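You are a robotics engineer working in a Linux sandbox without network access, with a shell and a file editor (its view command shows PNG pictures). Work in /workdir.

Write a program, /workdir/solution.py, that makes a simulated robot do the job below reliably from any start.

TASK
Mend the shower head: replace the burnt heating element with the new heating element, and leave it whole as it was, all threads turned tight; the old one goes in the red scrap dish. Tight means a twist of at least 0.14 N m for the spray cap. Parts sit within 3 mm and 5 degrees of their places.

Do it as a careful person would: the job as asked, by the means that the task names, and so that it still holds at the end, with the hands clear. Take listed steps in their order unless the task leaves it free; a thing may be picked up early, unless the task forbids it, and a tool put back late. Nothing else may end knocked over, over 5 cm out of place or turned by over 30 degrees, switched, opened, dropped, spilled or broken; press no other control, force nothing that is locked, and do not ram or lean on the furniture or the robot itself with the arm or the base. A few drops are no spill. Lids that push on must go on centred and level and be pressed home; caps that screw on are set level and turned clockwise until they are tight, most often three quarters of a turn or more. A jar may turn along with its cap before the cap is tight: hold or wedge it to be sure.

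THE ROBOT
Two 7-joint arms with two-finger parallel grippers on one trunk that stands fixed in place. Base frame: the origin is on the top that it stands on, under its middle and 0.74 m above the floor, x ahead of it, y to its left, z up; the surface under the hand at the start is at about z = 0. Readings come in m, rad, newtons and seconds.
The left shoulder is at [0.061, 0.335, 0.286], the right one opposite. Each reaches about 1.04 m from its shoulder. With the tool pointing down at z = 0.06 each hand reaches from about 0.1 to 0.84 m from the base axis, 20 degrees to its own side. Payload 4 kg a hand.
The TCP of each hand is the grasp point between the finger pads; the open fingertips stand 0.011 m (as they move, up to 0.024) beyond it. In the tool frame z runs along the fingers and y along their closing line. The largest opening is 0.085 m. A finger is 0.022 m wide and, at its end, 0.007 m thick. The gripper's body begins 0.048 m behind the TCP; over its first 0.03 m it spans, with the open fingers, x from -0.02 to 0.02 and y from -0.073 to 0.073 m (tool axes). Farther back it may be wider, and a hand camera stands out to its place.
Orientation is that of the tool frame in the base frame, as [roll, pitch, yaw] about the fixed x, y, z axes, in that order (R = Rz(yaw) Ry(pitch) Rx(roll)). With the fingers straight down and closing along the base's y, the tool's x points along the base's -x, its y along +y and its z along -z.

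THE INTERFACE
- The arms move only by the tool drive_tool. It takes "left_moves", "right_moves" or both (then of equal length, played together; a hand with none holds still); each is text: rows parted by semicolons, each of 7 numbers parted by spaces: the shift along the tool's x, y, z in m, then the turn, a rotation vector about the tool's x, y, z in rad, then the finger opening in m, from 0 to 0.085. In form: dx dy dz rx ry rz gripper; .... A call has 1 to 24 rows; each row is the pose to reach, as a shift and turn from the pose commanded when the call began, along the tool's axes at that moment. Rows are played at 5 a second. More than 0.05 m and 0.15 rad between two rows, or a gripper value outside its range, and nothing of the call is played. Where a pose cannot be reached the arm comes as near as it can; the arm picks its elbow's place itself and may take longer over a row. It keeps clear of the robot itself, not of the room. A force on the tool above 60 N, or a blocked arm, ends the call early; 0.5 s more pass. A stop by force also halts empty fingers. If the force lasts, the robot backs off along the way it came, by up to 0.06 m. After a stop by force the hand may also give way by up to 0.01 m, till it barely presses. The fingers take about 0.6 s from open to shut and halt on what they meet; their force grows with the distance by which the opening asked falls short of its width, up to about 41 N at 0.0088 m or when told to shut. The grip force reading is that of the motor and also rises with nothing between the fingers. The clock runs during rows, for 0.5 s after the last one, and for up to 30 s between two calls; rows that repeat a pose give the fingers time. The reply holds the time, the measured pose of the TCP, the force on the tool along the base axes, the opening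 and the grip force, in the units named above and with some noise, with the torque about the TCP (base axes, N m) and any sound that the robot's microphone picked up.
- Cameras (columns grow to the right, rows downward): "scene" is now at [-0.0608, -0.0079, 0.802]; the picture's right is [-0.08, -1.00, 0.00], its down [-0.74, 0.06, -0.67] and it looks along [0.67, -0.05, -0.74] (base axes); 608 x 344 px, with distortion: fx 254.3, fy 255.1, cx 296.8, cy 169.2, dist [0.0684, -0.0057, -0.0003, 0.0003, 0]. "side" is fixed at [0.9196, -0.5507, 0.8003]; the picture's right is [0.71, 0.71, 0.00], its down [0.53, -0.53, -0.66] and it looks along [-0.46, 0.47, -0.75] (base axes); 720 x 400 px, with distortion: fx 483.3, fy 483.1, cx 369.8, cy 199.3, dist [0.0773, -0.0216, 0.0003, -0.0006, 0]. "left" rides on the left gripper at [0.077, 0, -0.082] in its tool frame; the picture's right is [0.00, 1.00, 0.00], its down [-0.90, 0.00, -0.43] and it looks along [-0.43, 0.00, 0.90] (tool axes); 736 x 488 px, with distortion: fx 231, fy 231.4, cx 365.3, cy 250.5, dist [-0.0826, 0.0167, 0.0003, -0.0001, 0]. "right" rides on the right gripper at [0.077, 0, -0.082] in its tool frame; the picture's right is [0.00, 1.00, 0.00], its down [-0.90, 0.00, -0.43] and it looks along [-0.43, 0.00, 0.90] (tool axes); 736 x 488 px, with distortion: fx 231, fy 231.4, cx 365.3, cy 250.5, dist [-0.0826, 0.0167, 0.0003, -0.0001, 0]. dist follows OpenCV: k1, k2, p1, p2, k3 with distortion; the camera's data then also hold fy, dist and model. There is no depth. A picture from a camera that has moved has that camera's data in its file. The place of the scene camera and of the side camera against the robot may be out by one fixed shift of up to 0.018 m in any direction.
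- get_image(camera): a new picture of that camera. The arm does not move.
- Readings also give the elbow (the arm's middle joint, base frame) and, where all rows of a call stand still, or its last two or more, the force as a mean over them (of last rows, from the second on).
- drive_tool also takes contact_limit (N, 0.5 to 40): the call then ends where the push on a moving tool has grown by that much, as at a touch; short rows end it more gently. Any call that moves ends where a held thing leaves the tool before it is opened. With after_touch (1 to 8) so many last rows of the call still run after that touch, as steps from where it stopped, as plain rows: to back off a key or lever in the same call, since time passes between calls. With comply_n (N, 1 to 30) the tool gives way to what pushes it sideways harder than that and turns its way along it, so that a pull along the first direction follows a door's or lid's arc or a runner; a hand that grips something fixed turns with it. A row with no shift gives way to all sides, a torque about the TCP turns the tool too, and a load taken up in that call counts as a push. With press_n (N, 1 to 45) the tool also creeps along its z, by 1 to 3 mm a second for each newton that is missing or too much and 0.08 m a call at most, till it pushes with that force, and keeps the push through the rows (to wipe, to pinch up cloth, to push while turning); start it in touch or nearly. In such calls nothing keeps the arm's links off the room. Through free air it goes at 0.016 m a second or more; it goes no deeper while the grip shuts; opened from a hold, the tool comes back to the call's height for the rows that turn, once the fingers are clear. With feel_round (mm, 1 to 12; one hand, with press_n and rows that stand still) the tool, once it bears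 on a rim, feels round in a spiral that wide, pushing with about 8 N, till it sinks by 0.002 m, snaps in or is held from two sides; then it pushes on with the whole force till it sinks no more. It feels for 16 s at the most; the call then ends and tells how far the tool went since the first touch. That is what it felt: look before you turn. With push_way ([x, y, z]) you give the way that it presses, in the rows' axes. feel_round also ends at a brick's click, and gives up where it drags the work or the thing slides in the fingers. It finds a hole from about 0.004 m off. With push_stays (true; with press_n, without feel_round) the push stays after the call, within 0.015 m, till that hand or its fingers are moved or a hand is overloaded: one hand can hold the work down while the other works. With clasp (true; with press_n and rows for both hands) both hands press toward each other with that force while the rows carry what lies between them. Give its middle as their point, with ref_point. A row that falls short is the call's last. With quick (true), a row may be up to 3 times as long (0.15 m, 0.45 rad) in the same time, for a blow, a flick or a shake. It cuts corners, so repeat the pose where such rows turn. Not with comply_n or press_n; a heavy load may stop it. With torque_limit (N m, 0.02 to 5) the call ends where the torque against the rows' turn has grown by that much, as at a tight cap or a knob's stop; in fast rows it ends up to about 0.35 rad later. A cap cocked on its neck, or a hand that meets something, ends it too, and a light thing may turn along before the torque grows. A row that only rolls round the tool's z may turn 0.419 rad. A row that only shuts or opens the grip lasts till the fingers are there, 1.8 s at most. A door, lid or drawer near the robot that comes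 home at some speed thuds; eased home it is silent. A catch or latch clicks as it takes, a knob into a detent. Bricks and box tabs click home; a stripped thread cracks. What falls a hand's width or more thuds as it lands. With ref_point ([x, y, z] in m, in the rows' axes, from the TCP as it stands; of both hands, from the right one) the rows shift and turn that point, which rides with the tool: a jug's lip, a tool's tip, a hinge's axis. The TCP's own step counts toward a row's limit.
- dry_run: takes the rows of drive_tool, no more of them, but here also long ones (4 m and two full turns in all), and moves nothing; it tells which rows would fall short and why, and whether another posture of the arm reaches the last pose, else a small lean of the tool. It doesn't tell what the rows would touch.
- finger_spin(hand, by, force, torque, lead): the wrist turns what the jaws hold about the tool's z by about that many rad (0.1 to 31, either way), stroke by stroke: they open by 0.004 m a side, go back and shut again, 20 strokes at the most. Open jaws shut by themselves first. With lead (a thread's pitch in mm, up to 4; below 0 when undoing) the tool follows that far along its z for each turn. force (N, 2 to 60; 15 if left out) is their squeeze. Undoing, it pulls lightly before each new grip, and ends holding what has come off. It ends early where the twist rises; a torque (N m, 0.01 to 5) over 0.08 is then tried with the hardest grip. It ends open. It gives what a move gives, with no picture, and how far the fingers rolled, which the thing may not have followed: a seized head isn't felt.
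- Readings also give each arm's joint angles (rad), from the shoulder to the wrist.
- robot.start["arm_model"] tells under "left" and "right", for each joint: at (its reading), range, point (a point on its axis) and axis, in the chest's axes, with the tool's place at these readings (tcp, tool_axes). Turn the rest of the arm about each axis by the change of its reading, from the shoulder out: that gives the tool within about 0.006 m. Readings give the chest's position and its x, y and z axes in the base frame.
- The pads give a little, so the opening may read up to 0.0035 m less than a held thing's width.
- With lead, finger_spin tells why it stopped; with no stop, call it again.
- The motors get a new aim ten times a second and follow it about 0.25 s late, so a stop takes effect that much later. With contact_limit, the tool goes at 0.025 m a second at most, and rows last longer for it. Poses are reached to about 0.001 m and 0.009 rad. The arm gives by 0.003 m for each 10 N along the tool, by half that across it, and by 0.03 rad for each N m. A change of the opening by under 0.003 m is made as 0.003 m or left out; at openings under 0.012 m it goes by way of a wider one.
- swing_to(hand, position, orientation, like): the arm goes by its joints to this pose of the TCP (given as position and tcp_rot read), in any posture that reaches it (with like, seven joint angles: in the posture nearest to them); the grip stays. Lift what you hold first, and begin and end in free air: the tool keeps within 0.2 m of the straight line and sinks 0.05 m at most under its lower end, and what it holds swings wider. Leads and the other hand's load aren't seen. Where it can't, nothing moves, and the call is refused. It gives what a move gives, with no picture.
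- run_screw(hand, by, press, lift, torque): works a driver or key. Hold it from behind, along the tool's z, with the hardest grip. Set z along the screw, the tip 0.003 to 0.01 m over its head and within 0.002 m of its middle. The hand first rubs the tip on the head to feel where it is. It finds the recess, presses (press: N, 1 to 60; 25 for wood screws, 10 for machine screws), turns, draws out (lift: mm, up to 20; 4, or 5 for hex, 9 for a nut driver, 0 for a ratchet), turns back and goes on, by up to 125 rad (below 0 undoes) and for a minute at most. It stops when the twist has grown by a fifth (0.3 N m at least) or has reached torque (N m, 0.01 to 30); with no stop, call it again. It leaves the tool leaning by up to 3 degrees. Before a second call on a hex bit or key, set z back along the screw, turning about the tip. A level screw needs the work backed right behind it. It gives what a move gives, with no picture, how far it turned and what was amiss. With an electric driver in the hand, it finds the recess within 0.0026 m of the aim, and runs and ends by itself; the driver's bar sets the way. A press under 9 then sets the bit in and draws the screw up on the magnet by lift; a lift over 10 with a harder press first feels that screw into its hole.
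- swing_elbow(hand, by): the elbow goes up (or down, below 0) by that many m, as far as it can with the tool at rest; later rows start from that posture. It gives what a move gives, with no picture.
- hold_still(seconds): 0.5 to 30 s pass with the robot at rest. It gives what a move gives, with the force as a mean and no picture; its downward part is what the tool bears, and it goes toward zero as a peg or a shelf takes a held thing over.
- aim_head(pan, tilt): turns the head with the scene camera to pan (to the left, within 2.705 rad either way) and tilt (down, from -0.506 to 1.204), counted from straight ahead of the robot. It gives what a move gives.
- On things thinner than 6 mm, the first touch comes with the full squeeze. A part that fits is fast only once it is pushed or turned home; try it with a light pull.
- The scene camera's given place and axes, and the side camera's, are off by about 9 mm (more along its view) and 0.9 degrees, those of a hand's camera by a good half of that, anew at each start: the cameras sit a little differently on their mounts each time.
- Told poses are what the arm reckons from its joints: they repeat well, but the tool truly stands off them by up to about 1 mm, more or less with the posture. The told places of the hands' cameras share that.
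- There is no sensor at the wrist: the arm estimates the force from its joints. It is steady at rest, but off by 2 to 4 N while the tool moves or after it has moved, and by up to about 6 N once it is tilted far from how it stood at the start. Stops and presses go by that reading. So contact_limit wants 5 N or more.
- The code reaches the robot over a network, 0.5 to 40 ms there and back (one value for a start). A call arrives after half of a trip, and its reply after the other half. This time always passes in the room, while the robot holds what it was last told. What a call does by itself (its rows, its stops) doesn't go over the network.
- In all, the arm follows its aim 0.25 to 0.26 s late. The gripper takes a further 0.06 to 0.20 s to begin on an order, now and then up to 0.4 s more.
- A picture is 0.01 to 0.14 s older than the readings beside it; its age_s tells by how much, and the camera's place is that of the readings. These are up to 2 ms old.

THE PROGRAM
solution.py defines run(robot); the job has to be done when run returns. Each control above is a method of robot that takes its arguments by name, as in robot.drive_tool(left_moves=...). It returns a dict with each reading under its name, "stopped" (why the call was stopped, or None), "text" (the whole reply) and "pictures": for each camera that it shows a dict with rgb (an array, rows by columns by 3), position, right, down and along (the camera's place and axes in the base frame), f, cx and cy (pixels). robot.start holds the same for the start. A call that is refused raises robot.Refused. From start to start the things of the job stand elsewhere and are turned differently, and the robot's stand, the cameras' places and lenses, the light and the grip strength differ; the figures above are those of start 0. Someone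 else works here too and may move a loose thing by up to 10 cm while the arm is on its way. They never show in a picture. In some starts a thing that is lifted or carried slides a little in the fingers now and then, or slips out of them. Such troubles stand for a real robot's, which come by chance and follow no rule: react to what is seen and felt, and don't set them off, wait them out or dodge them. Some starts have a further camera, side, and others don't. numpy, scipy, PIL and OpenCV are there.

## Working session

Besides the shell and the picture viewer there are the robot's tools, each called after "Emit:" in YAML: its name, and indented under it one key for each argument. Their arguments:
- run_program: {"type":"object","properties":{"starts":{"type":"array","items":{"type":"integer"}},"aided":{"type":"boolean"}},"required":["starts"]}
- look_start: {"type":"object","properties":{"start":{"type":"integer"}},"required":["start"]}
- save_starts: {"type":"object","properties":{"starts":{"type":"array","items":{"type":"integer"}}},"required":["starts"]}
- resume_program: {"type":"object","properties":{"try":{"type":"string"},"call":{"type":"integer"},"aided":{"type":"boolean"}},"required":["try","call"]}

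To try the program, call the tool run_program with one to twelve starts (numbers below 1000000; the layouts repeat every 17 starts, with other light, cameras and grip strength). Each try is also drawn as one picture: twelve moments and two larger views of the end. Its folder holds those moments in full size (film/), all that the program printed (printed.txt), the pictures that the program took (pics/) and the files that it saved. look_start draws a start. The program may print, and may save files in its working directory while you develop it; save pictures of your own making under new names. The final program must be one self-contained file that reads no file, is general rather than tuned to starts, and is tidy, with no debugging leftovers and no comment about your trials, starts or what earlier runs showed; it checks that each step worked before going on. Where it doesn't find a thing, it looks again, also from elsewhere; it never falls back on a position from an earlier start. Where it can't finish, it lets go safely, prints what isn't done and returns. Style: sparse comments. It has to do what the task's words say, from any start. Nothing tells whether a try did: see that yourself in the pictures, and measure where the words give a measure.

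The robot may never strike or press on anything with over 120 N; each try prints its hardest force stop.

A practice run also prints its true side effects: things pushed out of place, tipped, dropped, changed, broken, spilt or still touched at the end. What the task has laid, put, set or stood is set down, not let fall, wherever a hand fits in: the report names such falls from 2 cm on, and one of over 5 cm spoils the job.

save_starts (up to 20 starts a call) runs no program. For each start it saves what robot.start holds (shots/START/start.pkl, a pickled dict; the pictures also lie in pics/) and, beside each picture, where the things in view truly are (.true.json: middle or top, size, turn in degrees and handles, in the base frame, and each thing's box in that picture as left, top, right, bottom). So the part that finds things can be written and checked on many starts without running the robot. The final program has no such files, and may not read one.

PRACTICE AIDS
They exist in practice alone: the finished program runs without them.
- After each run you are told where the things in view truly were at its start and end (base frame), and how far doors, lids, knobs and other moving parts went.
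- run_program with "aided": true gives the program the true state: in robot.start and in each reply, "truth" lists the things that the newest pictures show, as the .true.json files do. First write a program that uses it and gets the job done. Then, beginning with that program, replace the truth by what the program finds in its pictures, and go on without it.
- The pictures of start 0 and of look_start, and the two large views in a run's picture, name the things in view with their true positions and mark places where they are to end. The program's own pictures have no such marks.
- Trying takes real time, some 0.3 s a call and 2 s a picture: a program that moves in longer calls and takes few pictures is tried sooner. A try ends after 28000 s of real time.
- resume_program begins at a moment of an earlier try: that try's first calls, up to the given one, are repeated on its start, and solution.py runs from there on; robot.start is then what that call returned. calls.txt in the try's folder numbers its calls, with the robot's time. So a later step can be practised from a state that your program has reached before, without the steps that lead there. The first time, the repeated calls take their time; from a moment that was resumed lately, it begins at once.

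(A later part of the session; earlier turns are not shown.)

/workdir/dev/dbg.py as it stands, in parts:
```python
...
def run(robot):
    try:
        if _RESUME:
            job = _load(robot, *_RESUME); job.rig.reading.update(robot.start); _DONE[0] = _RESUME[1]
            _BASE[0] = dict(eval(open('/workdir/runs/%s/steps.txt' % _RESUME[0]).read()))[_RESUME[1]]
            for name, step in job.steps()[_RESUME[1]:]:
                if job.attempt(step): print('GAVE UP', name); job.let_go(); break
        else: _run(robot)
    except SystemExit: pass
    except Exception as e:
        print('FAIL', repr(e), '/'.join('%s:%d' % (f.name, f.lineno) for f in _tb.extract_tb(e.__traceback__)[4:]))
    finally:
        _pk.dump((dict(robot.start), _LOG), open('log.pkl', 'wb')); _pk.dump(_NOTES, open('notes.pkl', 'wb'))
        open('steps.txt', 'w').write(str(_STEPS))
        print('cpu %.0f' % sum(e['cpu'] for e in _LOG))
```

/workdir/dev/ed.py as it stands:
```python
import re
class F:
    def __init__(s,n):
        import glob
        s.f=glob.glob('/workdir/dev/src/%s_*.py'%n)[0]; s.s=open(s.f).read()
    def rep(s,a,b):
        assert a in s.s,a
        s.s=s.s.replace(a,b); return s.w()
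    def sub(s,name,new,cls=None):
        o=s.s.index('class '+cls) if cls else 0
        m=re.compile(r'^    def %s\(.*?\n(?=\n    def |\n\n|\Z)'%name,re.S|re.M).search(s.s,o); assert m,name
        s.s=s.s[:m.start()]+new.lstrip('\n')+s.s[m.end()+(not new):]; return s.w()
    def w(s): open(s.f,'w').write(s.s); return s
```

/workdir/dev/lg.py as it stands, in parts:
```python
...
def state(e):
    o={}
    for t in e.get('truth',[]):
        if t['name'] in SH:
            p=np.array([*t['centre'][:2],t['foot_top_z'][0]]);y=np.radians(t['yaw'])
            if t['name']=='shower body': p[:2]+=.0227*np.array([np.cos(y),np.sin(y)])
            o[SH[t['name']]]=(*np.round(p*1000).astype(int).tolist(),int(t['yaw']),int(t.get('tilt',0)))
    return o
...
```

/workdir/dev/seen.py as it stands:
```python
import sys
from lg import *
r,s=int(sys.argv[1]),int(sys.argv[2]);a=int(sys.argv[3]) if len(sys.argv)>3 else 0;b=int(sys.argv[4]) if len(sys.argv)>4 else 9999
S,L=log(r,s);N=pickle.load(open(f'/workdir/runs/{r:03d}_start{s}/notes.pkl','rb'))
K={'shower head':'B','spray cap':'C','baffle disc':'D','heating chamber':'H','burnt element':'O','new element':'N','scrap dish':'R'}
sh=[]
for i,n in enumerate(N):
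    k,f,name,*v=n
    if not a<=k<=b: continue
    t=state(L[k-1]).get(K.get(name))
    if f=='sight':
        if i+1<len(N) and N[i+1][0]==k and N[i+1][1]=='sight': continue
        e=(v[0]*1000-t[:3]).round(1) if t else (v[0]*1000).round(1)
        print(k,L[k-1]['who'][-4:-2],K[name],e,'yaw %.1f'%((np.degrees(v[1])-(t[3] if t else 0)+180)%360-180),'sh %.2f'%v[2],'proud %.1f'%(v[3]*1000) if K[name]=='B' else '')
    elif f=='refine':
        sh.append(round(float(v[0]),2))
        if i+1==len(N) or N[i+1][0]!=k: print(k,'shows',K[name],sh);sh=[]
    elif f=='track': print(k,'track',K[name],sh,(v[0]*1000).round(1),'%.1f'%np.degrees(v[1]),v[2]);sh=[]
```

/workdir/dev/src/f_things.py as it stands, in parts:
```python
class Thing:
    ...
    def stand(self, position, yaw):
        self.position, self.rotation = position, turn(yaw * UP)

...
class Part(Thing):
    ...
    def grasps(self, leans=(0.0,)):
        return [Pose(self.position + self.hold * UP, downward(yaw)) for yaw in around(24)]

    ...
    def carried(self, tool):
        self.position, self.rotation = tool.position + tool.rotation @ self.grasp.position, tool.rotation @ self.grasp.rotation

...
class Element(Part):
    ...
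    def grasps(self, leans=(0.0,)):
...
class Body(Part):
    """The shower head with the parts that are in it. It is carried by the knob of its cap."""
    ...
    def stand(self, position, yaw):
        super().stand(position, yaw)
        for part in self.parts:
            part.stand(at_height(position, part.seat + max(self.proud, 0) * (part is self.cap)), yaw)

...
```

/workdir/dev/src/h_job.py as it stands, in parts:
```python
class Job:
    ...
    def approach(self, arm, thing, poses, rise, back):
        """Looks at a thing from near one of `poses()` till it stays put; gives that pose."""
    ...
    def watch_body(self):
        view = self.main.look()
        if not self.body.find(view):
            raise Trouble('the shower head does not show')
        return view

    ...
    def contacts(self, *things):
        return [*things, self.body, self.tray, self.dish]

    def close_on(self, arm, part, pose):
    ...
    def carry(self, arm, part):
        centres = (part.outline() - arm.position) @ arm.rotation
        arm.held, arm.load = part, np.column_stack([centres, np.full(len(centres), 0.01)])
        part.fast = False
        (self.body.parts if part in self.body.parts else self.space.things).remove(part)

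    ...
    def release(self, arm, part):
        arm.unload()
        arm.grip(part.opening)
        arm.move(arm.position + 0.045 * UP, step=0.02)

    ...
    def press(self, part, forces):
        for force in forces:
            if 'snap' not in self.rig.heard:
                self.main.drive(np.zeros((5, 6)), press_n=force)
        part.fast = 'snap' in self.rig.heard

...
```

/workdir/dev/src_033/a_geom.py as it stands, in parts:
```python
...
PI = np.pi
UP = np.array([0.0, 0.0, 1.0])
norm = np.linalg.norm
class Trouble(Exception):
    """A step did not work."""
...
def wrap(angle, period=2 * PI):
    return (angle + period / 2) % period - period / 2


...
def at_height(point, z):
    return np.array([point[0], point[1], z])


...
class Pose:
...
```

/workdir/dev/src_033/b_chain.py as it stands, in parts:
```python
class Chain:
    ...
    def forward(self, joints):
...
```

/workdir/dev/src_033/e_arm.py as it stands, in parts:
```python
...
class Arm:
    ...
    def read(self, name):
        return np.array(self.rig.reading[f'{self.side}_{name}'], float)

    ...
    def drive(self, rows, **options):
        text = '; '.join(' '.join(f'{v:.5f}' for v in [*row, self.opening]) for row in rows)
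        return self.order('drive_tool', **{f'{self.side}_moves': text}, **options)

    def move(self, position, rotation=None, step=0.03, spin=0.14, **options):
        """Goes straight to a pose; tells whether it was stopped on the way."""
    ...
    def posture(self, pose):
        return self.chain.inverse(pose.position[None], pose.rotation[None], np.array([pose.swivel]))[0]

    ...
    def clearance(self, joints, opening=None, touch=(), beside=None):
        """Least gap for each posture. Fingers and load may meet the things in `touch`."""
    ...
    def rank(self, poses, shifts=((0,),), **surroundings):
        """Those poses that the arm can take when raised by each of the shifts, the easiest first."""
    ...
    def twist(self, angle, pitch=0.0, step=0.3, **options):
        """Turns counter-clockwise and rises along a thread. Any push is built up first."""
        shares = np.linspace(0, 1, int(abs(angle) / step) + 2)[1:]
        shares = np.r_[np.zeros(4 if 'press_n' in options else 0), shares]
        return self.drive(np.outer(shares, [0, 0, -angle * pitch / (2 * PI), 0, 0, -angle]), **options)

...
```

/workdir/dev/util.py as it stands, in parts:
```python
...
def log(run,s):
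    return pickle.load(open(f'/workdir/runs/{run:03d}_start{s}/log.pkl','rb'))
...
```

View /workdir/start0/pics/000_side.png

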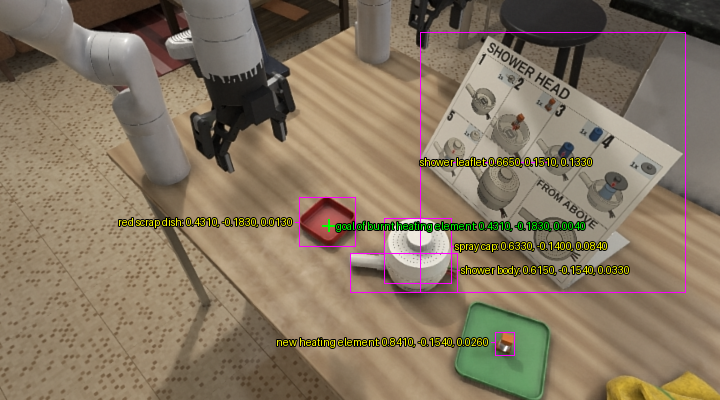

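```bash
cd /workdir/dev; cat ../runs/034_start111/printed.txt | cut -c1-200; cat ../runs/034_start111/steps.txt; echo; python lg.py 34 111 0 9999 hold_down | grep -v swing | cut -c1-170 | head -60
```

```text
   > 154 pull/hold_down/order stops so far: 1
   > 154 pull/hold_down/order stopped in row 8 (left hand): the arm was blocked; the commanded pose is now the measured one
   > 156 close_on/move/order stops so far: 1
   > 157 close_on/move/order stops so far: 1
   > 158 settle/move/order stops so far: 1
   > 159 close_on/grip/order stops so far: 1
   > 160 pull/move/order stops so far: 1
   > 161 pull/move/order stops so far: 1
   > 162 pull/move/order stops so far: 1
   > 163 pull/move/order stops so far: 1
   > 164 pull/move/order stops so far: 1
   > 165 pull/move/order stops so far: 1
   > 166 pull/move/order stops so far: 1
   > 167 pull/move/order stops so far: 1
   > 168 pull/move/order stops so far: 1
   > 169 pull/move/order stops so far: 1
   > 170 pull/move/order stops so far: 1
   > 171 pull/move/order stops so far: 1
   > 172 touch_down/move/order stops so far: 1
  T@172 remove/pull
Trouble: the heating chamber does not come off.
   > 173 withdraw/grip/order stops so far: 1
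   > 174 withdraw/move/order stops so far: 1
   > 175 withdraw/move/order stops so far: 1
   > 176 withdraw/grip/order stops so far: 1
   > 177 withdraw/move/order stops so far: 1
   > 178 withdraw/move/order stops so far: 1
   > 179 go/swing/order stops so far: 1
   > 180 go/swing/order stops so far: 1
   > 181 go/swing/order stops so far: 1
   > 182 hold_down/grip/order stops so far: 1
   > 183 hold_down/grip/order stops so far: 1
   > 184 go/move/order stops so far: 1
   > 186 go/swing/order stops so far: 1
   > 187 go/swing/order stops so far: 1
   > 188 go/swing/order stops so far: 1
   > 189 go/swing/order stops so far: 1
   > 191 hold_down/move/order stops so far: 1
   > 192 touch_down/move/order stops so far: 1
   > 193 pull/hold_down/order stops so far: 1
   > 195 close_on/move/order stops so far: 1
   > 196 close_on/move/order stops so far: 1
   > 197 settle/move/order stops so far: 1
   > 198 settle/move/order stops so far: 1
   > 199 settle/move/order stops so far: 1
   > 200 settle/move/order stops so far: 1
   > 201 settle/move/order stops so far: 1
   > 202 close_on/grip/order stops so far: 1
   > 203 pull/move/order stops so far: 1
   > 204 pull/move/order stops so far: 1
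   > 205 pull/move/order stops so far: 1
   > 206 pull/move/order stops so far: 1
   > 207 pull/move/order stops so far: 1
   > 208 pull/move/order stops so far: 1
   > 209 pull/move/order stops so far: 1
   > 210 unload/move/order stops so far: 1
   > 211 unload/move/order stops so far: 1
   > 212 unload/move/order stops so far: 1
   > 213 withdraw/grip/order stops so far: 1
   > 214 withdraw/move/order stops so far: 1
   > 215 withdraw/move/order stops so far: 1
   > 216 go/swing/order stops so far: 1
   > 217 go/swing/order stops so far: 1
   > 218 go/swing/order stops so far: 1
   > 219 go/swing/order stops so far: 1
   > 220 go/swing/order stops so far: 1
   > 222 lower/move/order stops so far: 1
   > 223 touch_down/move/order stops so far: 1
   > 224 release/grip/order stops so far: 1
   > 225 release/move/order stops so far: 1
   > 226 hold_down/grip/order stops so far: 1
   > 227 hold_down/grip/order stops so far: 1
   > 228 go/swing/order stops so far: 1
   > 230 go/swing/order stops so far: 1
   > 231 go/swing/order stops so far: 1
   > 232 go/swing/order stops so far: 1
   > 233 go/swing/order stops so far: 1
   > 235 hold_down/move/order stops so far: 1
   > 236 touch_down/move/order stops so far: 1
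   > 237 pull/hold_down/order stops so far: 1
   > 239 close_on/move/order stops so far: 1
   > 240 close_on/move/order stops so far: 1
   > 241 settle/move/order stops so far: 1
   > 242 settle/move/order stops so far: 1
   > 243 settle/move/order stops so far: 1
   > 244 settle/move/order stops so far: 1
   > 245 close_on/grip/order stops so far: 1
   > 246 pull/move/order stops so far: 1
   > 247 pull/move/order stops so far: 1
   > 248 pull/move/order stops so far: 1
   > 249 unload/move/order stops so far: 1
   > 250 unload/move/order stops so far: 1
   > 251 unload/move/order stops so far: 1
   > 252 withdraw/grip/order stops so far: 1
   > 253 withdraw/move/order stops so far: 1
   > 254 withdraw/move/order stops so far: 1
   > 255 go/swing/order stops so far: 1
   > 256 go/swing/order stops so far: 1
   > 257 go/swing/order stops so far: 1
   > 258 go/swing/order stops so far: 1
   > 259 go/swing/order stops so far: 1
   > 261 lower/move/order stops so far: 1
   > 262 touch_down/move/order stops so far: 1
   > 263 release/grip/order stops so far: 1
   > 264 release/move/order stops so far: 1
   > 266 take/grip/order stops so far: 1
   > 267 go/swing/order stops so far: 1
   > 268 go/swing/order stops so far: 1
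   > 270 close_on/move/order stops so far: 1
   > 271 close_on/move/order stops so far: 1
   > 272 settle/move/order stops so far: 1
   > 273 settle/move/order stops so far: 1
   > 274 settle/move/order stops so far: 1
   > 275 settle/move/order stops so far: 1
   > 276 settle/move/order stops so far: 1
   > 277 close_on/grip/order stops so far: 1
   > 278 take/move/order stops so far: 1
   > 279 go/swing/order stops so far: 1
   > 280 go/swing/order stops so far: 1
   > 282 insert/move/order stops so far: 1
   > 284 settle/move/order stops so far: 1
   > 285 settle/move/order stops so far: 1
   > 286 settle/move/order stops so far: 1
   > 287 settle/move/order stops so far: 1
   > 288 settle/move/order stops so far: 1
   > 289 touch_down/move/order stops so far: 1
   > 290 mount/press/order stops so far: 1
   > 291 mount/press/order stops so far: 1
   > 292 unload/move/order stops so far: 1
   > 293 unload/move/order stops so far: 1
   > 294 release/grip/order stops so far: 1
   > 295 release/move/order stops so far: 1
   > 297 take/grip/order stops so far: 1
   > 298 go/swing/order stops so far: 1
   > 300 close_on/move/order stops so far: 1
   > 301 close_on/move/order stops so far: 1
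   > 302 settle/move/order stops so far: 1
   > 303 settle/move/order stops so far: 1
   > 304 settle/move/order stops so far: 1
   > 305 settle/move/order stops so far: 1
   > 306 close_on/grip/order stops so far: 1
   > 307 take/move/order stops so far: 1
   > 308 go/swing/order stops so far: 1
   > 309 go/swing/order stops so far: 1
   > 311 insert/move/order stops so far: 1
   > 313 settle/move/order stops so far: 1
   > 314 settle/move/order stops so far: 1
   > 315 settle/move/order stops so far: 1
   > 316 settle/move/order stops so far: 1
   > 317 settle/move/order stops so far: 1
   > 318 touch_down/move/order stops so far: 1
   > 319 mount/press/order stops so far: 1
   > 320 mount/press/order stops so far: 1
   > 321 unload/move/order stops so far: 1
   > 322 unload/move/order stops so far: 1
   > 323 release/grip/order stops so far: 1
   > 324 release/move/order stops so far: 1
   > 326 push_home/grip/order stops so far: 1
   > 327 settle/move/order stops so far: 1
   > 328 settle/move/order stops so far: 1
   > 329 settle/move/order stops so far: 1
   > 330 settle/move/order stops so far: 1
   > 331 settle/move/order stops so far: 1
   > 332 touch_down/move/order stops so far: 1
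   > 333 release/grip/order stops so far: 1
   > 334 release/move/order stops so far: 1
  T@334 mount/push_home
Trouble: the heating chamber does not snap in.
   > 335 withdraw/grip/order stops so far: 1
   > 336 withdraw/move/order stops so far: 1
   > 337 withdraw/move/order stops so far: 1
   > 338 withdraw/grip/order stops so far: 1
   > 339 hold_down/grip/order stops so far: 1
   > 340 hold_down/grip/order stops so far: 1
   > 341 go/swing/order stops so far: 1
   > 343 go/swing/order stops so far: 1
   > 344 go/swing/order stops so far: 1
   > 345 go/swing/order stops so far: 1
   > 347 hold_down/move/order stops so far: 1
   > 348 touch_down/move/order stops so far: 1
   > 349 pull/hold_down/order stops so far: 1
   > 351 close_on/move/order stops so far: 1
   > 352 close_on/move/order stops so far: 1
   > 353 settle/move/order stops so far: 1
   > 354 settle/move/order stops so far: 1
   > 355 settle/move/order stops so far: 1
   > 356 settle/move/order stops so far: 1
   > 357 close_on/grip/order stops so far: 1
   > 358 pull/move/order stops so far: 1
   > 359 unload/move/order stops so far: 1
   > 360 unload/move/order stops so far: 1
   > 361 unload/move/order stops so far: 1
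   > 362 withdraw/grip/order stops so far: 1
   > 363 withdraw/move/order stops so far: 1
   > 364 withdraw/move/order stops so far: 1
   > 365 go/swing/order stops so far: 1
   > 366 go/swing/order stops so far: 1
   > 367 go/swing/order stops so far: 1
   > 368 go/swing/order stops so far: 1
   > 369 go/swing/order stops so far: 1
   > 370 go/swing/order stops so far: 1
   > 372 lower/move/order stops so far: 1
   > 373 touch_down/move/order stops so far: 1
   > 374 release/grip/order stops so far: 1
   > 375 release/move/order stops so far: 1
   > 376 take/grip/order stops so far: 1
   > 377 go/move/order stops so far: 1
   > 379 close_on/move/order stops so far: 1
   > 380 close_on/move/order stops so far: 1
   > 381 settle/move/order stops so far: 1
   > 382 settle/move/order stops so far: 1
   > 383 settle/move/order stops so far: 1
   > 384 settle/move/order stops so far: 1
   > 385 close_on/grip/order stops so far: 1
   > 386 take/move/order stops so far: 1
   > 387 go/swing/order stops so far: 1
   > 388 go/swing/order stops so far: 1
   > 390 insert/move/order stops so far: 1
   > 392 settle/move/order stops so far: 1
   > 393 settle/move/order stops so far: 1
   > 394 settle/move/order stops so far: 1
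   > 395 settle/move/order stops so far: 1
   > 396 settle/move/order stops so far: 1
   > 397 touch_down/move/order stops so far: 1
   > 398 mount/press/order stops so far: 1
   > 399 mount/press/order stops so far: 1
   > 400 unload/move/order stops so far: 1
   > 401 unload/move/order stops so far: 1
   > 402 release/grip/order stops so far: 1
   > 403 release/move/order stops so far: 1
   > 405 push_home/grip/order stops so far: 1
   > 406 settle/move/order stops so far: 1
   > 407 settle/move/order stops so far: 1
   > 408 settle/move/order stops so far: 1
   > 409 settle/move/order stops so far: 1
   > 410 settle/move/order stops so far: 1
   > 411 touch_down/move/order stops so far: 1
   > 412 release/grip/order stops so far: 1
   > 413 release/move/order stops so far: 1
  T@413 mount/push_home
Trouble: the heating chamber does not snap in.
   > 414 withdraw/grip/order stops so far: 1
   > 415 withdraw/move/order stops so far: 1
   > 416 withdraw/move/order stops so far: 1
   > 417 withdraw/grip/order stops so far: 1
   > 418 hold_down/grip/order stops so far: 1
   > 419 hold_down/grip/order stops so far: 1
   > 420 go/swing/order stops so far: 1
   > 422 go/swing/order stops so far: 1
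   > 423 go/swing/order stops so far: 1
   > 424 go/swing/order stops so far: 1
   > 426 hold_down/move/order stops so far: 1
   > 427 touch_down/move/order stops so far: 1
   > 428 pull/hold_down/order stops so far: 1
   > 430 close_on/move/order stops so far: 1
   > 431 close_on/move/order stops so far: 1
   > 432 settle/move/order stops so far: 1
   > 433 settle/move/order stops so far: 1
   > 434 settle/move/order stops so far: 1
   > 435 settle/move/order stops so far: 1
   > 436 settle/move/order stops so far: 1
   > 437 close_on/grip/order stops so far: 1
   > 438 pull/move/order stops so far: 1
   > 439 unload/move/order stops so far: 1
   > 440 unload/move/order stops so far: 1
   > 441 unload/move/order stops so far: 1
   > 442 withdraw/grip/order stops so far: 1
   > 443 withdraw/move/order stops so far: 1
   > 444 withdraw/move/order stops so far: 1
   > 445 go/swing/order stops so far: 1
   > 446 go/swing/order stops so far: 1
   > 447 go/swing/order stops so far: 1
   > 448 go/swing/order stops so far: 1
   > 449 go/swing/order stops so far: 1
   > 450 go/swing/order stops so far: 1
   > 451 go/swing/order stops so far: 1
   > 453 lower/move/order stops so far: 1
   > 454 touch_down/move/order stops so far: 1
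   > 455 release/grip/order stops so far: 1
   > 456 release/move/order stops so far: 1
   > 457 take/grip/order stops so far: 1
   > 458 go/move/order stops so far: 1
   > 460 close_on/move/order stops so far: 1
   > 461 close_on/move/order stops so far: 1
   > 462 settle/move/order stops so far: 1
   > 463 settle/move/order stops so far: 1
   > 464 settle/move/order stops so far: 1
   > 465 settle/move/order stops so far: 1
   > 466 settle/move/order stops so far: 1
   > 467 close_on/grip/order stops so far: 1
   > 468 take/move/order stops so far: 1
   > 469 go/swing/order stops so far: 1
   > 470 go/swing/order stops so far: 1
   > 472 insert/move/order stops so far: 1
   > 474 settle/move/order stops so far: 1
   > 475 settle/move/order stops so far: 1
   > 476 settle/move/order stops so far: 1
   > 477 settle/move/order stops so far: 1
   > 478 settle/move/order stops so far: 1
   > 479 touch_down/move/order stops so far: 1
   > 480 mount/press/order stops so far: 1
   > 481 mount/press/order stops so far: 1
   > 482 unload/move/order stops so far: 1
   > 483 unload/move/order stops so far: 1
   > 484 unload/move/order stops so far: 1
   > 485 release/grip/order stops so far: 1
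   > 486 release/move/order stops so far: 1
   > 488 push_home/grip/order stops so far: 1
   > 489 settle/move/order stops so far: 1
   > 490 settle/move/order stops so far: 1
   > 491 settle/move/order stops so far: 1
   > 492 settle/move/order stops so far: 1
   > 493 settle/move/order stops so far: 1
   > 494 touch_down/move/order stops so far: 1
   > 495 release/grip/order stops so far: 1
   > 496 release/move/order stops so far: 1
  T@496 mount/push_home
Trouble: the heating chamber does not snap in.
   > 497 withdraw/grip/order stops so far: 1
   > 498 withdraw/move/order stops so far: 1
   > 499 withdraw/move/order stops so far: 1
   > 500 withdraw/grip/order stops so far: 1
   > 501 hold_down/grip/order stops so far: 1
   > 502 hold_down/grip/order stops so far: 1
   > 503 go/swing/order stops so far: 1
   > 505 go/swing/order stops so far: 1
   > 506 go/swing/order stops so far: 1
   > 507 go/swing/order stops so far: 1
   > 509 hold_down/move/order stops so far: 1
   > 510 touch_down/move/order stops so far: 1
   > 511 pull/hold_down/order stops so far: 2
   > 511 pull/hold_down/order stopped in row 8 (left hand): the arm was blocked (hand on something outside); the commanded pose is now the measured one
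   > 513 close_on/move/order stops so far: 2
   > 514 close_on/move/order stops so far: 2
  T@514 mount/remove/pull/close_on
Trouble: the fingers met something at the heating chamber.
   > 515 withdraw/grip/order stops so far: 2
   > 516 withdraw/move/order stops so far: 2
   > 517 withdraw/move/order stops so far: 2
   > 518 withdraw/grip/order stops so far: 2
   > 519 withdraw/move/order stops so far: 2
   > 520 withdraw/move/order stops so far: 2
   > 521 go/swing/order stops so far: 2
   > 522 go/swing/order stops so far: 2
   > 523 go/swing/order stops so far: 2
   > 524 hold_down/grip/order stops so far: 2
   > 525 hold_down/grip/order stops so far: 2
   > 526 go/move/order stops so far: 2
   > 528 go/swing/order stops so far: 2
   > 529 go/swing/order stops so far: 2
   > 530 go/swing/order stops so far: 2
   > 531 go/swing/order stops so far: 2
   > 533 hold_down/move/order stops so far: 2
   > 534 touch_down/move/order stops so far: 2
   > 535 pull/hold_down/order stops so far: 2
   > 537 close_on/move/order stops so far: 2
   > 538 close_on/move/order stops so far: 2
   > 539 settle/move/order stops so far: 2
   > 540 settle/move/order stops so far: 2
   > 541 settle/move/order stops so far: 2
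   > 542 settle/move/order stops so far: 2
   > 543 settle/move/order stops so far: 2
   > 544 close_on/grip/order stops so far: 2
   > 545 pull/move/order stops so far: 2
   > 546 unload/move/order stops so far: 2
   > 547 unload/move/order stops so far: 2
   > 548 unload/move/order stops so far: 2
   > 549 withdraw/grip/order stops so far: 2
   > 550 withdraw/move/order stops so far: 2
   > 551 withdraw/move/order stops so far: 2
   > 552 go/swing/order stops so far: 2
   > 553 go/swing/order stops so far: 2
   > 554 go/swing/order stops so far: 2
   > 555 go/swing/order stops so far: 2
   > 556 go/move/order stops so far: 2
   > 558 lower/move/order stops so far: 2
   > 559 touch_down/move/order stops so far: 2
   > 560 release/grip/order stops so far: 2
   > 561 release/move/order stops so far: 2
   > 562 take/grip/order stops so far: 2
   > 563 go/swing/order stops so far: 2
   > 565 close_on/move/order stops so far: 2
   > 566 close_on/move/order stops so far: 2
   > 567 settle/move/order stops so far: 2
   > 568 close_on/grip/order stops so far: 2
   > 569 take/move/order stops so far: 2
   > 570 go/swing/order stops so far: 2
   > 571 go/swing/order stops so far: 2
   > 573 insert/move/order stops so far: 2
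   > 575 settle/move/order stops so far: 2
   > 576 touch_down/move/order stops so far: 2
   > 577 mount/press/order stops so far: 2
   > 578 mount/press/order stops so far: 2
   > 579 unload/move/order stops so far: 2
   > 580 unload/move/order stops so far: 2
   > 581 release/grip/order stops so far: 2
   > 582 release/move/order stops so far: 2
   > 584 push_home/grip/order stops so far: 2
   > 585 settle/move/order stops so far: 2
   > 586 settle/move/order stops so far: 2
   > 587 settle/move/order stops so far: 2
   > 588 settle/move/order stops so far: 2
   > 589 settle/move/order stops so far: 2
   > 590 touch_down/move/order stops so far: 2
   > 591 release/grip/order stops so far: 2
   > 592 release/move/order stops so far: 2
  T@592 mount/push_home
Trouble: the heating chamber does not snap in.
   > 593 withdraw/grip/order stops so far: 2
   > 594 withdraw/move/order stops so far: 2
   > 595 withdraw/move/order stops so far: 2
   > 596 withdraw/grip/order stops so far: 2
   > 597 go/swing/order stops so far: 2
Stopped because the heating chamber does not snap in. Not done: put in the heating chamber; put in the baffle disc; put in the spray cap; put the shower head back; clear the hands
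cpu 116
[(0, 0), (1, 8), (2, 33), (3, 46), (4, 65), (5, 87), (6, 125), (7, 141), (8, 225), (9, 265), (10, 296)]
142 233 hold_down/grip/order r 390.1 -59.8 75.2 y150 w61.5 F1,1,-1   
143 234 hold_down/grip/order l 179.6 637.3 600.0 y69 w85.3 F1,0,1   
146 243 hold_down/look/look r 561.0 -271.7 129.8 y-15 w61.5 F1,0,1   H(557,-272,36,36,0)
151 267 watch_body/look/look r 561.1 -271.8 129.9 y-15 w61.5 F2,0,1   
152 268 hold_down/move/order l 529.5 -263.6 88.2 y-15 w85.3 F-1,-1,-3   
153 271 touch_down/move/order l 529.1 -264.6 78.6 y-15 w85.3 F1,-1,-1  STOP 
154 274 pull/hold_down/order l 532.4 -274.1 75.9 y-10 w85.3 F-0,-1,-1 T0.09 STOP B(559,-273,0,37,0) H(559,-273,36,37,0)
155 274 watch_body/look/look r 561.0 -271.8 129.9 y-15 w61.5 F1,1,1   
182 320 hold_down/grip/order r 560.6 -271.9 159.9 y-15 w62.4 F2,-1,2   
183 321 hold_down/grip/order l 180.3 637.5 600.1 y69 w85.3 F1,0,0   
184 322 go/move/order r 561.9 -272.8 130.6 y-15 w62.4 F2,-1,0   
185 322 hold_down/look/look r 561.9 -272.8 130.6 y-15 w62.4 F2,-1,0   
190 346 watch_body/look/look r 561.8 -272.7 130.6 y-15 w62.4 F2,-1,0   
191 348 hold_down/move/order l 533.8 -262.3 87.2 y-14 w85.3 F-1,-1,-2   
192 350 touch_down/move/order l 533.7 -262.1 78.7 y-16 w85.3 F-0,-2,1  STOP 
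193 352 pull/hold_down/order l 537.4 -266.1 77.9 y-15 w85.7 F-8,7,39 T0.31  B(565,-274,0,42,0) H(565,-274,36,42,0)
194 352 watch_body/look/look r 561.7 -272.7 131.1 y-15 w62.4 F2,-1,0   
226 406 hold_down/grip/order r 690.8 -134.8 100.1 y45 w31.9 F2,-1,1   
227 407 hold_down/grip/order l 179.6 637.9 600.2 y69 w85.3 F2,0,1   
229 410 hold_down/look/look r 567.6 -273.8 129.5 y42 w31.9 F1,1,1   O(563,-272,36,41,0)
234 430 watch_body/look/look r 567.6 -273.7 129.7 y42 w31.9 F0,0,2   
235 432 hold_down/move/order l 539.9 -264.8 88.4 y165 w85.3 F0,-1,-2   
236 434 touch_down/move/order l 538.9 -265.0 79.5 y165 w85.3 F-1,-1,-0  STOP 
237 436 pull/hold_down/order l 540.8 -266.3 79.2 y165 w85.7 F-6,5,25 T0.23  B(565,-273,0,40,0) O(565,-274,36,40,0)
238 436 watch_body/look/look r 567.5 -273.7 130.0 y42 w31.9 F0,0,2   
339 583 hold_down/grip/order r 567.3 -272.5 228.0 y165 w62.4 F1,0,1   
340 584 hold_down/grip/order l 179.6 637.5 599.8 y69 w85.3 F2,1,2   
342 588 hold_down/look/look r 567.3 -272.1 130.1 y90 w62.4 F2,0,0   
346 613 watch_body/look/look r 567.5 -272.1 130.4 y90 w62.4 F2,0,0   
347 614 hold_down/move/order l 535.6 -263.3 86.1 y-16 w85.3 F-1,-1,-3   
348 617 touch_down/move/order l 535.3 -264.5 77.7 y-16 w85.3 F0,-1,-2  STOP 
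349 619 pull/hold_down/order l 539.1 -268.7 76.7 y-14 w85.7 F-7,7,39 T0.41  B(569,-277,0,42,0) N(569,-277,36,42,0) H(569,-276,37,42,0)
350 619 watch_body/look/look r 567.4 -272.2 131.0 y90 w62.4 F2,0,0   
418 711 hold_down/grip/order r 568.6 -273.7 228.5 y90 w61.9 F1,-1,-0   
419 712 hold_down/grip/order l 180.0 637.3 599.8 y68 w85.3 F2,-1,2   
421 714 hold_down/look/look r 569.2 -273.8 128.9 y75 w61.9 F0,0,-0   
425 735 watch_body/look/look r 569.3 -273.7 129.6 y75 w61.9 F-0,-1,-0   
426 737 hold_down/move/order l 536.8 -264.7 87.3 y-15 w85.3 F-1,-2,-4   
427 739 touch_down/move/order l 537.5 -265.1 77.9 y-16 w85.3 F0,-1,-2  STOP 
428 742 pull/hold_down/order l 540.6 -269.8 76.6 y-15 w85.7 F-8,7,38 T0.25  B(571,-279,0,42,0) N(571,-278,36,43,0) H(571,-278,37,40,0)
429 742 watch_body/look/look r 569.3 -273.8 130.2 y75 w61.9 F-0,-1,-0   
501 836 hold_down/grip/order r 571.5 -276.3 228.0 y74 w62.4 F2,-1,-1   
502 837 hold_down/grip/order l 179.2 637.0 600.3 y69 w85.3 F1,1,0   
504 842 hold_down/look/look r 571.5 -276.4 130.1 y0 w62.4 F-0,0,1   
508 862 watch_body/look/look r 571.6 -276.4 130.4 y0 w62.4 F-0,0,2   
509 864 hold_down/move/order l 544.6 -275.4 88.3 y180 w85.3 F-0,-0,-1   
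510 866 touch_down/move/order l 544.2 -276.1 79.7 y180 w85.3 F-1,-1,1  STOP 
511 869 pull/hold_down/order l 549.2 -285.3 75.7 y-176 w85.7 F-1,0,1 T-0.05 STOP B(571,-278,0,42,0) N(571,-278,36,42,0) H(572,-278,37,40,0)
512 869 watch_body/look/look r 571.6 -276.4 130.4 y0 w62.4 F-0,1,1   B(571,-279,0,42,0)
524 904 hold_down/grip/order r 573.5 -278.0 170.5 y0 w62.4 F1,-1,1   
525 905 hold_down/grip/order l 179.6 638.0 600.1 y69 w85.3 F1,-0,1   
526 906 go/move/order r 574.4 -277.9 129.5 y0 w62.4 F2,0,2   
527 906 hold_down/look/look r 574.4 -277.9 129.5 y0 w62.4 F2,0,2   
532 929 watch_body/look/look r 574.3 -277.9 129.9 y0 w62.4 F2,-0,2   
533 930 hold_down/move/order l 546.2 -278.7 89.3 y-180 w85.3 F0,-2,-0   
534 933 touch_down/move/order l 546.0 -278.5 79.5 y180 w85.3 F1,-2,2  STOP 
535 935 pull/hold_down/order l 551.2 -287.7 74.9 y-177 w86.1 F1,-2,30 T0.14  B(573,-282,0,42,0) N(573,-281,36,43,0) H(573,-281,37,41,0)
536 935 watch_body/look/look r 574.2 -277.8 130.6 y0 w62.4 F2,0,2   
```

```bash
cd /workdir/dev; cat ../runs/034_start115/printed.txt | cut -c1-200; cat ../runs/034_start115/steps.txt; echo;  cat ../runs/034_start117/printed.txt | cut -c1-200; cat ../runs/034_start117/steps.txt; cat forces.py
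```

```text
  T@269 remove/unscrew/screw
Trouble: the wrist has no room to turn the cap.
  T@406 remove/unscrew/screw
Trouble: the wrist has no room to turn the cap.
  T@428 remove/unscrew
Trouble: the spray cap does not come loose.
  T@453 remove/unscrew
Trouble: the spray cap does not come loose.
  T@475 remove/unscrew
Trouble: the spray cap does not come loose.
Stopped because the spray cap does not come loose. Not done: take out the spray cap; take out the baffle disc; take out the heating chamber; take out the burnt element; put in the new element; put in 
cpu 20
[(0, 0), (1, 9), (2, 34), (3, 47), (4, 66), (5, 66)]
   > 347 go/swing/order stopped (right hand): the held thing left the tool; the commanded pose is now the measured one
  T@347 insert/approach/go/swing/order
Trouble: the spray cap slipped out.
  T@358 take/approach/search/inspect/choose
Trouble: the right hand has no room to get there.
  T@369 take/approach/search/inspect/choose
Trouble: the right hand has no room to get there.
  T@380 take/approach/search/inspect/choose
Trouble: the right hand has no room to get there.
  T@391 take/approach/search/inspect/choose
Trouble: the right hand has no room to get there.
Stopped because the right hand has no room to get there. Not done: put in the spray cap; put the shower head back; clear the hands
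cpu 19
[(0, 0), (1, 8), (2, 33), (3, 47), (4, 66), (5, 101), (6, 147), (7, 167), (8, 205), (9, 241), (10, 269), (11, 306), (12, 333)]import sys,os
from lg import *
for d in sorted(glob.glob('/workdir/runs/*/log.pkl')):
    n=d.split('/')[3]; r=int(n[:3])
    if r<int(sys.argv[1]): continue
    S,L=pickle.load(open(d,'rb'));o=[]
    for k,e in enumerate(L):
        side='left' if 'left_moves' in e['args'] else 'right'
        if 'heard: pop' in e['text']: o.append('pop>%.0f'%-L[k-1][side+'_force'][2]+' g%.0f'%L[k-1][side+'_grasp_force'])
        if 'heard: snap' in e['text']: o.append('snap<%s'%e['args'].get('press_n'))
    print(n,*o)
```

```bash
cd /workdir/dev; cp -r src src_034; cat > x.py <<'EOF'
from ed import F
F('a').rep("cost=0.0, swivel=0.0):","cost=0.0, swivel=None):")
F('b').sub('rolled','''
    def rolled(self, joints, step, count):
        """The postures that the drive passes while it turns the tool about the vertical."""
        path = [joints]
        for _ in range(count):
            tcp, _, points, axes = self.forward(path[-1])
            jacobian = np.dstack([np.cross(axes, tcp[:, None] - points), axes])
            path.append(path[-1] + np.linalg.pinv(jacobian)[:, 5] * step)
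        return np.concatenate(path)
''')
e=F('e')
e.sub('twist_room','''
    def twist_room(self, postures, sense, **surroundings):
        """How far the tool can turn about the vertical from each posture, counter-clockwise for sense 1."""
        path = self.chain.rolled(np.array(postures), 0.1 * sense, 56)
        slack, gaps = np.reshape([self.chain.slack(path), self.clearance(path, **surroundings)], (2, -1, len(postures)))
        fine = (slack >= np.minimum(0.08, slack[0] - 0.01)) & (gaps >= np.minimum(0.008, gaps[0] - 0.002))
        return 0.1 * fine[1:].cumprod(0).sum(0)
''')
e.rep("np.array([pose.swivel]))[0]","np.array([pose.swivel or 0.0]))[0]")
e.rep("for p in poses for s in self.SWIVELS]","for p in poses for s in self.SWIVELS if p.swivel in (None, s)]")
e.rep('''    def unload(self):''','''    def bear_down(self, force):
        """Builds up a lasting downward push, steering against the arm's sideways give."""
        place, idle = self.position, self.read('force')
        for share in (0.15, 0.3, 0.45, 0.6, 0.8, 1, 1):
            back = at_height(place - self.position + 0.00015 * (self.read('force') - idle), 0) @ self.rotation
            reply = self.drive([[*back, 0, 0, 0]] * 4, press_n=share * force, push_way=(-UP @ self.rotation).tolist(), push_stays=True)
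            if reply['stopped'] or norm(self.position - place) > 0.008:
                raise Trouble(f'the {self.side} hand slid off')

    def unload(self):''')
F('f').rep('''            part.stand(at_height(position, part.seat + max(self.proud, 0) * (part is self.cap)), yaw)
''','''            if part is self.cap:
                part.stand(at_height(position, part.seat + max(self.proud, 0)), part.yaw)
            else:
                part.stand(at_height(position, part.seat), yaw)
''')
h=F('h')
h.rep("max(part.width - 0.024, 0)","max(part.width - 0.018, 0)")
h.rep("helper.drive(np.zeros((8, 6)), press_n=40 if part is self.chamber else 25, push_way=(-UP @ helper.rotation).tolist(), push_stays=True)","helper.bear_down(40 if part is self.chamber else 25)")
h.sub('regrip','')
h.sub('screw','''
    def twist_room(self, postures, sense):
        return self.main.twist_room(postures, sense, opening=self.cap.opening, touch=self.contacts())

    def seize_cap(self, sense):
        """Grips the cap in a posture that leaves room to turn it."""
        arm, cap = self.main, self.cap
        self.release(arm, cap)
        plans = arm.rank(cap.grasps(), [(0,), (0.035,)], touch=self.contacts())
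        if not plans:
            raise Trouble('the spray cap is out of reach')
        rooms = self.twist_room([arm.posture(plan) for plan in plans], sense)
        best = plans[np.argmin([plan.cost - room for plan, room in zip(plans, rooms)])]
        self.close_on(arm, cap, self.approach(arm, self.body, lambda: [Pose(cap.position + cap.hold * UP, best.rotation, swivel=best.swivel)], 0.035, 0))

    def screw(self, angle, press, step=0.3):
        """Turns the gripped cap counter-clockwise; tells how far the body turned along despite the press."""
        arm, sense, body_yaw = self.main, np.sign(angle), self.body.yaw
        for _ in range(16):
            if self.twist_room([arm.joints], sense)[0] < min(abs(angle), 0.6):
                self.seize_cap(sense)
            stroke, yaw = sense * min(*self.twist_room([arm.joints], sense), abs(angle), 19 * step), arm.yaw
            arm.twist(stroke, Body.PITCH, step, press_n=press)
            self.cap.carried(arm)
            angle -= stroke + wrap(arm.yaw - yaw - stroke)
            if sense * angle < 0.08:
                self.watch_body()
                return sense * wrap(self.body.yaw - body_yaw)
        raise Trouble('the wrist has no room to turn the cap')
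''')
h.sub('unscrew','''
    def unscrew(self):
        arm, body, cap = self.main, self.body, self.cap
        cap.stand(cap.position, body.yaw)
        self.seize_cap(1)
        if body.proud < 0.0015 and all(self.screw(0.5, press, 0.1) > 0.35 for press in (30, 45)):
            raise Trouble('the spray cap does not come loose')
        lost = self.screw(max(Body.THREAD - 2 * PI * max(body.proud - 0.0006, 0) / Body.PITCH, 0) + 0.4, 10)
        for _ in range(4):
            if abs(lost) < 0.3 and body.proud > 0.0035:
                self.carry(arm, cap)
                arm.move(at_height(arm.position, 0.185), step=0.012)
                return
            lost = self.screw(PI, 25)
        raise Trouble('the spray cap does not come off')
''')
h.rep("""        for _ in range(20):
            if self.screw(-0.45, 30, 0.1) > 0.1 or""","""        for _ in range(36):
            if self.screw(-0.22, 30, 0.06) > 0.08 or""")
EOF
python x.py; python lg.py 34 115 395 455 ch | cut -c1-150
```

```text
405 481 close_on/grip/order l 505.8 38.2 122.2 y103 w43.5 F0,-2,-1   B(506,38,0,-65,0)
406 482 screw/twist/order l 507.8 36.8 122.0 y117 w43.5 F-1,0,9 T-0.03  B(508,36,0,-51,0) C(508,37,61,-174,0)
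407 483 unload/move/order l 507.7 37.0 122.0 y117 w43.5 F1,-1,5   B(509,37,0,-50,0) C(508,37,61,-173,0)
424 503 close_on/grip/order l 508.3 35.5 123.6 y-29 w43.5 F0,2,4   B(508,37,0,-50,0) C(508,36,61,-173,0)
425 506 screw/twist/order l 511.3 32.8 120.4 y4 w44.0 F0,1,27 T-0.35  B(510,33,0,-19,0) C(510,33,61,-142,0)
427 509 screw/twist/order l 514.3 32.1 119.9 y39 w44.0 F3,1,44 T-0.45  B(514,31,0,15,0) C(513,31,61,-108,0)
429 510 unload/move/order l 513.9 33.1 119.9 y40 w44.0 F7,-2,22   B(513,32,0,16,0) C(513,32,61,-107,0)
430 511 unload/move/order l 511.7 34.5 120.0 y40 w44.0 F4,-2,11   B(511,33,0,16,0) C(511,34,61,-107,0)
431 511 unload/move/order l 511.5 34.6 120.0 y40 w44.0 F5,-2,6   B(511,34,0,16,0)
449 534 close_on/grip/order l 511.2 34.1 124.3 y-134 w44.0 F-1,-0,2   B(511,33,0,16,0)
450 536 screw/twist/order l 513.8 32.0 119.9 y-100 w43.5 F0,2,30 T-0.36  B(514,31,0,46,0) C(514,32,61,-77,0)
452 539 screw/twist/order l 515.3 30.4 119.9 y-67 w43.5 F-3,3,46 T-0.71  B(516,29,0,78,0) C(516,30,61,-45,0)
453 539 watch_body/look/look l 515.3 30.4 119.9 y-67 w43.5 F-3,3,46   B(515,29,0,79,0) C(516,30,61,-44,0)
454 540 unload/move/order l 515.1 30.7 120.0 y-66 w43.5 F1,-0,24   B(516,29,0,79,0)
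455 541 unload/move/order l 514.0 31.9 119.6 y-65 w43.5 F3,-3,12   B(515,30,0,80,0) C(515,31,61,-43,0)
```

```bash
cd /workdir/dev; cat > t24.py <<'EOF'
import sys
from lg import *
for d in sorted(glob.glob('/workdir/runs/*/log.pkl')):
    n=d.split('/')[3]; r=int(n[:3])
    if r<int(sys.argv[1]): continue
    S,L=pickle.load(open(d,'rb'));o=[];prev={};tot=0
    for k,e in enumerate(L):
        st=dict(prev);st.update(state(e))
        if sys.argv[2] in e['who'] and 'twist' in e['who'] and 'press_n' in e['args']:
            side='left' if 'left_moves' in e['args'] else 'right'
            a=-np.degrees(float(e['args'][side+'_moves'].split(';')[-1].split()[5]))
            dc=(st['C'][3]-prev['C'][3]-a+180)%360-180+a; db=(st['B'][3]-prev['B'][3]+180)%360-180
            tot+=dc-db
            z=[t['foot_top_z'][0] for t in e['truth'] if t['name']=='spray cap']
            if abs(a)>10: o.append('%.0f/b%d/z%.1f'%(tot,db,z[0]*1000 if z else -1))
        prev=st
    print(n[4:],*o[:22])
EOF
python t24.py 34 unscrew
```

```text
start106 30/b5/z57.0 332/b2/z59.0 578/b7/z61.0
start110 32/b3/z57.0 345/b3/z59.0 582/b4/z61.0
start111 32/b2/z56.0 347/b1/z59.0 576/b13/z61.0
start112 32/b0/z57.0 345/b2/z59.0 584/b2/z61.0
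start113 31/b2/z56.0 345/b1/z59.0 581/b1/z59.0 752/b12/z61.0
start114 29/b2/z56.0 338/b6/z59.0 575/b5/z61.0
start115 111/b0/z57.0 423/b4/z60.0 485/b1/z60.0 517/b1/z60.0 611/b3/z61.0 617/b48/z61.0 619/b32/z61.0 619/b32/z61.0 619/b34/z61.0 619/b36/z61.0 619/b37/z61.0 619/b13/z61.0 619/b37/z61.0 619/b14/z61.0 619/b31/z61.0 619/b34/z61.0 619/b30/z61.0 619/b32/z61.0 619/b34/z61.0 619/b34/z61.0
start116 30/b0/z56.0 254/b2/z58.0 363/b0/z59.0 374/b0/z59.0 391/b0/z60.0 410/b0/z60.0 430/b0/z60.0 452/b0/z60.0 487/b0/z60.0 521/b0/z61.0 556/b2/z61.0 580/b3/z61.0
start117 30/b4/z56.0 344/b2/z59.0 555/b4/z61.0 579/b2/z61.0
start118 32/b0/z57.0 344/b3/z59.0 582/b2/z61.0
```

```bash
cd /workdir/dev; cat > t25.py <<'EOF'
import sys
from lg import *
for d in sorted(glob.glob('/workdir/runs/03[34]*/log.pkl')):
    n=d.split('/')[3]
    S,L=pickle.load(open(d,'rb'));N=pickle.load(open(d.replace('log.pkl','notes.pkl'),'rb'));o=[]
    for k,f,name,*v in N:
        if f=='sight' and name=='shower head' and ('unscrew' in L[k-1]['who'] or 'tighten' in L[k-1]['who']):
            t=state(L[k-1]).get('B')
            o.append('%s%.1f(%.0f)'%('t'*('tighten' in L[k-1]['who']),v[3]*1000,(np.degrees(v[1])-t[3]+180)%360-180))
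    print(n[4:],*o[:14])
EOF
python t25.py; python t24.py 34 tighten
```

```text
start102 0.2(0) -1.0(1) 0.1(0) 4.7(0) t0.4(-0) t0.2(1) t0.1(1)
start103 -0.1(0) 0.0(-0) 0.2(0) 4.4(-0) t0.2(0) t-0.3(-0) t-0.3(0)
start104 -0.0(1) -0.7(1) 0.4(0) 4.6(-0) t0.2(-1) t0.0(-0) t-0.2(-1) t-0.4(-0)
start106 -0.2(-0) -0.4(0) 0.1(-0) 4.3(-0)
start107 -0.2(1) 0.0(0) -0.3(0) 4.3(-1) t0.2(-0) t-0.1(-0) t0.1(0) t0.0(0)
start108 -0.4(0) -0.5(0) -0.0(-0) 4.1(0) t0.1(1) t-0.1(0) t-0.2(-0)
start109 -0.4(0) -0.2(-0) 0.1(0) 4.3(-1) t0.2(-0) t-0.2(-0) t-0.2(0)
start110 -0.0(-0) -0.1(-0) 0.4(0) 4.6(-0)
start106 0.3(-0) 0.2(-0) 0.7(0) 4.7(-0) t0.9(0) t0.5(-0) t0.5(0)
start110 -0.5(1) -0.3(0) -0.1(1) 4.2(0) t0.0(0) t-0.3(0) t-0.5(11) t-0.4(36) t-0.4(-1)
start111 -1.2(0) -2.1(-0) -1.7(0) 3.8(-0)
start112 -0.0(1) -0.1(1) 0.3(-0) 4.5(0) t0.2(0) t-0.1(0) t-0.1(0)
start113 -0.2(0) -0.3(0) 0.4(1) 3.3(-0) 4.5(0) t0.3(-0) t0.0(-0) t0.0(0)
start114 0.5(-0) 0.2(-1) 0.3(0) 4.7(0) t0.7(-0) t0.6(-0) t0.3(0)
start115 -0.0(-0) 0.0(-0) 0.8(0) 4.4(0) 3.7(0) 4.8(-1) 5.0(-1) 4.8(-1) 4.7(0) 4.8(0) 5.1(0) 4.6(0) 4.6(-0) 4.6(-1)
start116 0.1(-0) 0.1(-0) 0.2(0) 5.0(-0) t0.6(-0) t0.3(-0) t0.2(0)
start117 0.0(0) -0.1(-0) 0.2(-0) 4.4(0)
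start118 -0.5(-0) -0.4(-0) 0.5(0) 4.6(0) t0.4(0) t0.0(0) t-0.0(-0)
start106 -280/b-6/z58.0 -480/b-3/z57.0 -496/b0/z57.0 -524/b0/z56.0 -540/b-10/z56.0
start110 -307/b0/z58.0 -489/b-1/z57.0 -504/b-1/z57.0 -531/b0/z56.0 -542/b-14/z56.0 -542/b-24/z56.0 -542/b-24/z56.0
start111
start112 -312/b-2/z58.0 -501/b-2/z57.0 -527/b0/z56.0 -540/b-8/z56.0
start113 -309/b0/z58.0 -489/b0/z57.0 -505/b0/z57.0 -533/b0/z56.0 -541/b-16/z56.0
start114 -171/b0/z59.0 -463/b-1/z57.0 -503/b-1/z57.0 -526/b0/z56.0 -539/b-12/z56.0
start115
start116 -116/b-2/z60.0 -432/b-1/z57.0 -481/b-2/z57.0 -503/b0/z57.0 -529/b0/z56.0 -541/b-13/z56.0
start117
start118 -291/b1/z58.0 -491/b0/z57.0 -507/b0/z57.0 -530/b0/z56.0 -541/b-14/z56.0
```

```bash
cd /workdir/dev; python seen.py 34 111 30 125 | cut -c1-130 | head -30; python seen.py 34 110 | grep -n "screw" | cut -c1-120
```

```text
35 ['calibrate', 'approach'] B [-2.5  2.2  0. ] yaw -0.9 sh 2.00 proud 0.7
37 ['calibrate'] C [-0.9  2.1  1.2] yaw -0.9 sh 2.16 
39 ['calibrate'] C [4.8 2.6 0.8] yaw -0.9 sh 2.12 
41 ['calibrate'] C [ 2.5 -2.9  1.2] yaw -0.9 sh 2.08 
43 ['calibrate'] C [-0.7  1.7  1.3] yaw -0.9 sh 2.16 
45 ['calibrate'] C [-1.4  2.   0.7] yaw -0.9 sh 1.88 
46 ['calibrate'] B [1.  0.6 0. ] yaw -0.1 sh 1.90 proud -0.2
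49 ['take', 'approach'] B [1.2 0.4 0. ] yaw -0.3 sh 2.02 proud -0.3
60 track B [] [ -0.5  -0.1 120.7] -0.1 
65 ['bring_near', 'watch_body'] B [ 2.  -0.3  0. ] yaw -0.4 sh 2.02 proud -1.2
69 ['take', 'approach'] N [ 4.9 -1.5  0. ] yaw -0.9 sh 0.48 
71 ['take', 'approach'] N [ 3.6 -1.3  0. ] yaw -0.2 sh 0.49 
83 track N [0.56, 0.56] [-17.2   0.   48.3] 27.5 
91 ['unscrew', 'approach'] B [ 2.2 -0.2  0. ] yaw 0.5 sh 1.92 proud -1.2
93 ['unscrew', 'watch_body'] B [1.8 0.7 0. ] yaw -0.4 sh 1.94 proud -2.1
102 ['screw', 'watch_body'] B [2.3 1.1 0. ] yaw 0.5 sh 1.28 proud -1.7
117 ['screw', 'watch_body'] B [1.7 0.5 0. ] yaw -0.3 sh 1.22 proud 3.8
121 track C [] [-2.9 -0.6 65.3] -0.1 
14:90 ['unscrew', 'approach'] B [-0.2 -0.2  0. ] yaw 0.7 sh 1.28 proud -0.5
15:92 ['unscrew', 'watch_body'] B [ 0.  -0.4  0. ] yaw 0.3 sh 1.96 proud -0.3
16:102 ['screw', 'watch_body'] B [0.3 0.3 0. ] yaw 0.8 sh 1.24 proud -0.1
17:116 ['screw', 'watch_body'] B [0.9 0.  0. ] yaw 0.2 sh 1.24 proud 4.2
53:373 ['screw', 'watch_body'] B [0.8 1.2 0. ] yaw 0.5 sh 1.24 proud 0.0
54:386 ['screw', 'watch_body'] B [0.6 0.2 0. ] yaw 0.2 sh 1.24 proud -0.3
55:396 ['screw', 'watch_body'] B [0.5 0.5 0. ] yaw 11.2 sh 1.24 proud -0.5
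56:411 ['screw', 'watch_body'] B [-0.6  0.4  0. ] yaw 36.2 sh 1.30 proud -0.4
57:422 ['screw', 'watch_body'] B [-0.8  0.2  0. ] yaw -0.5 sh 1.24 proud -0.4
```

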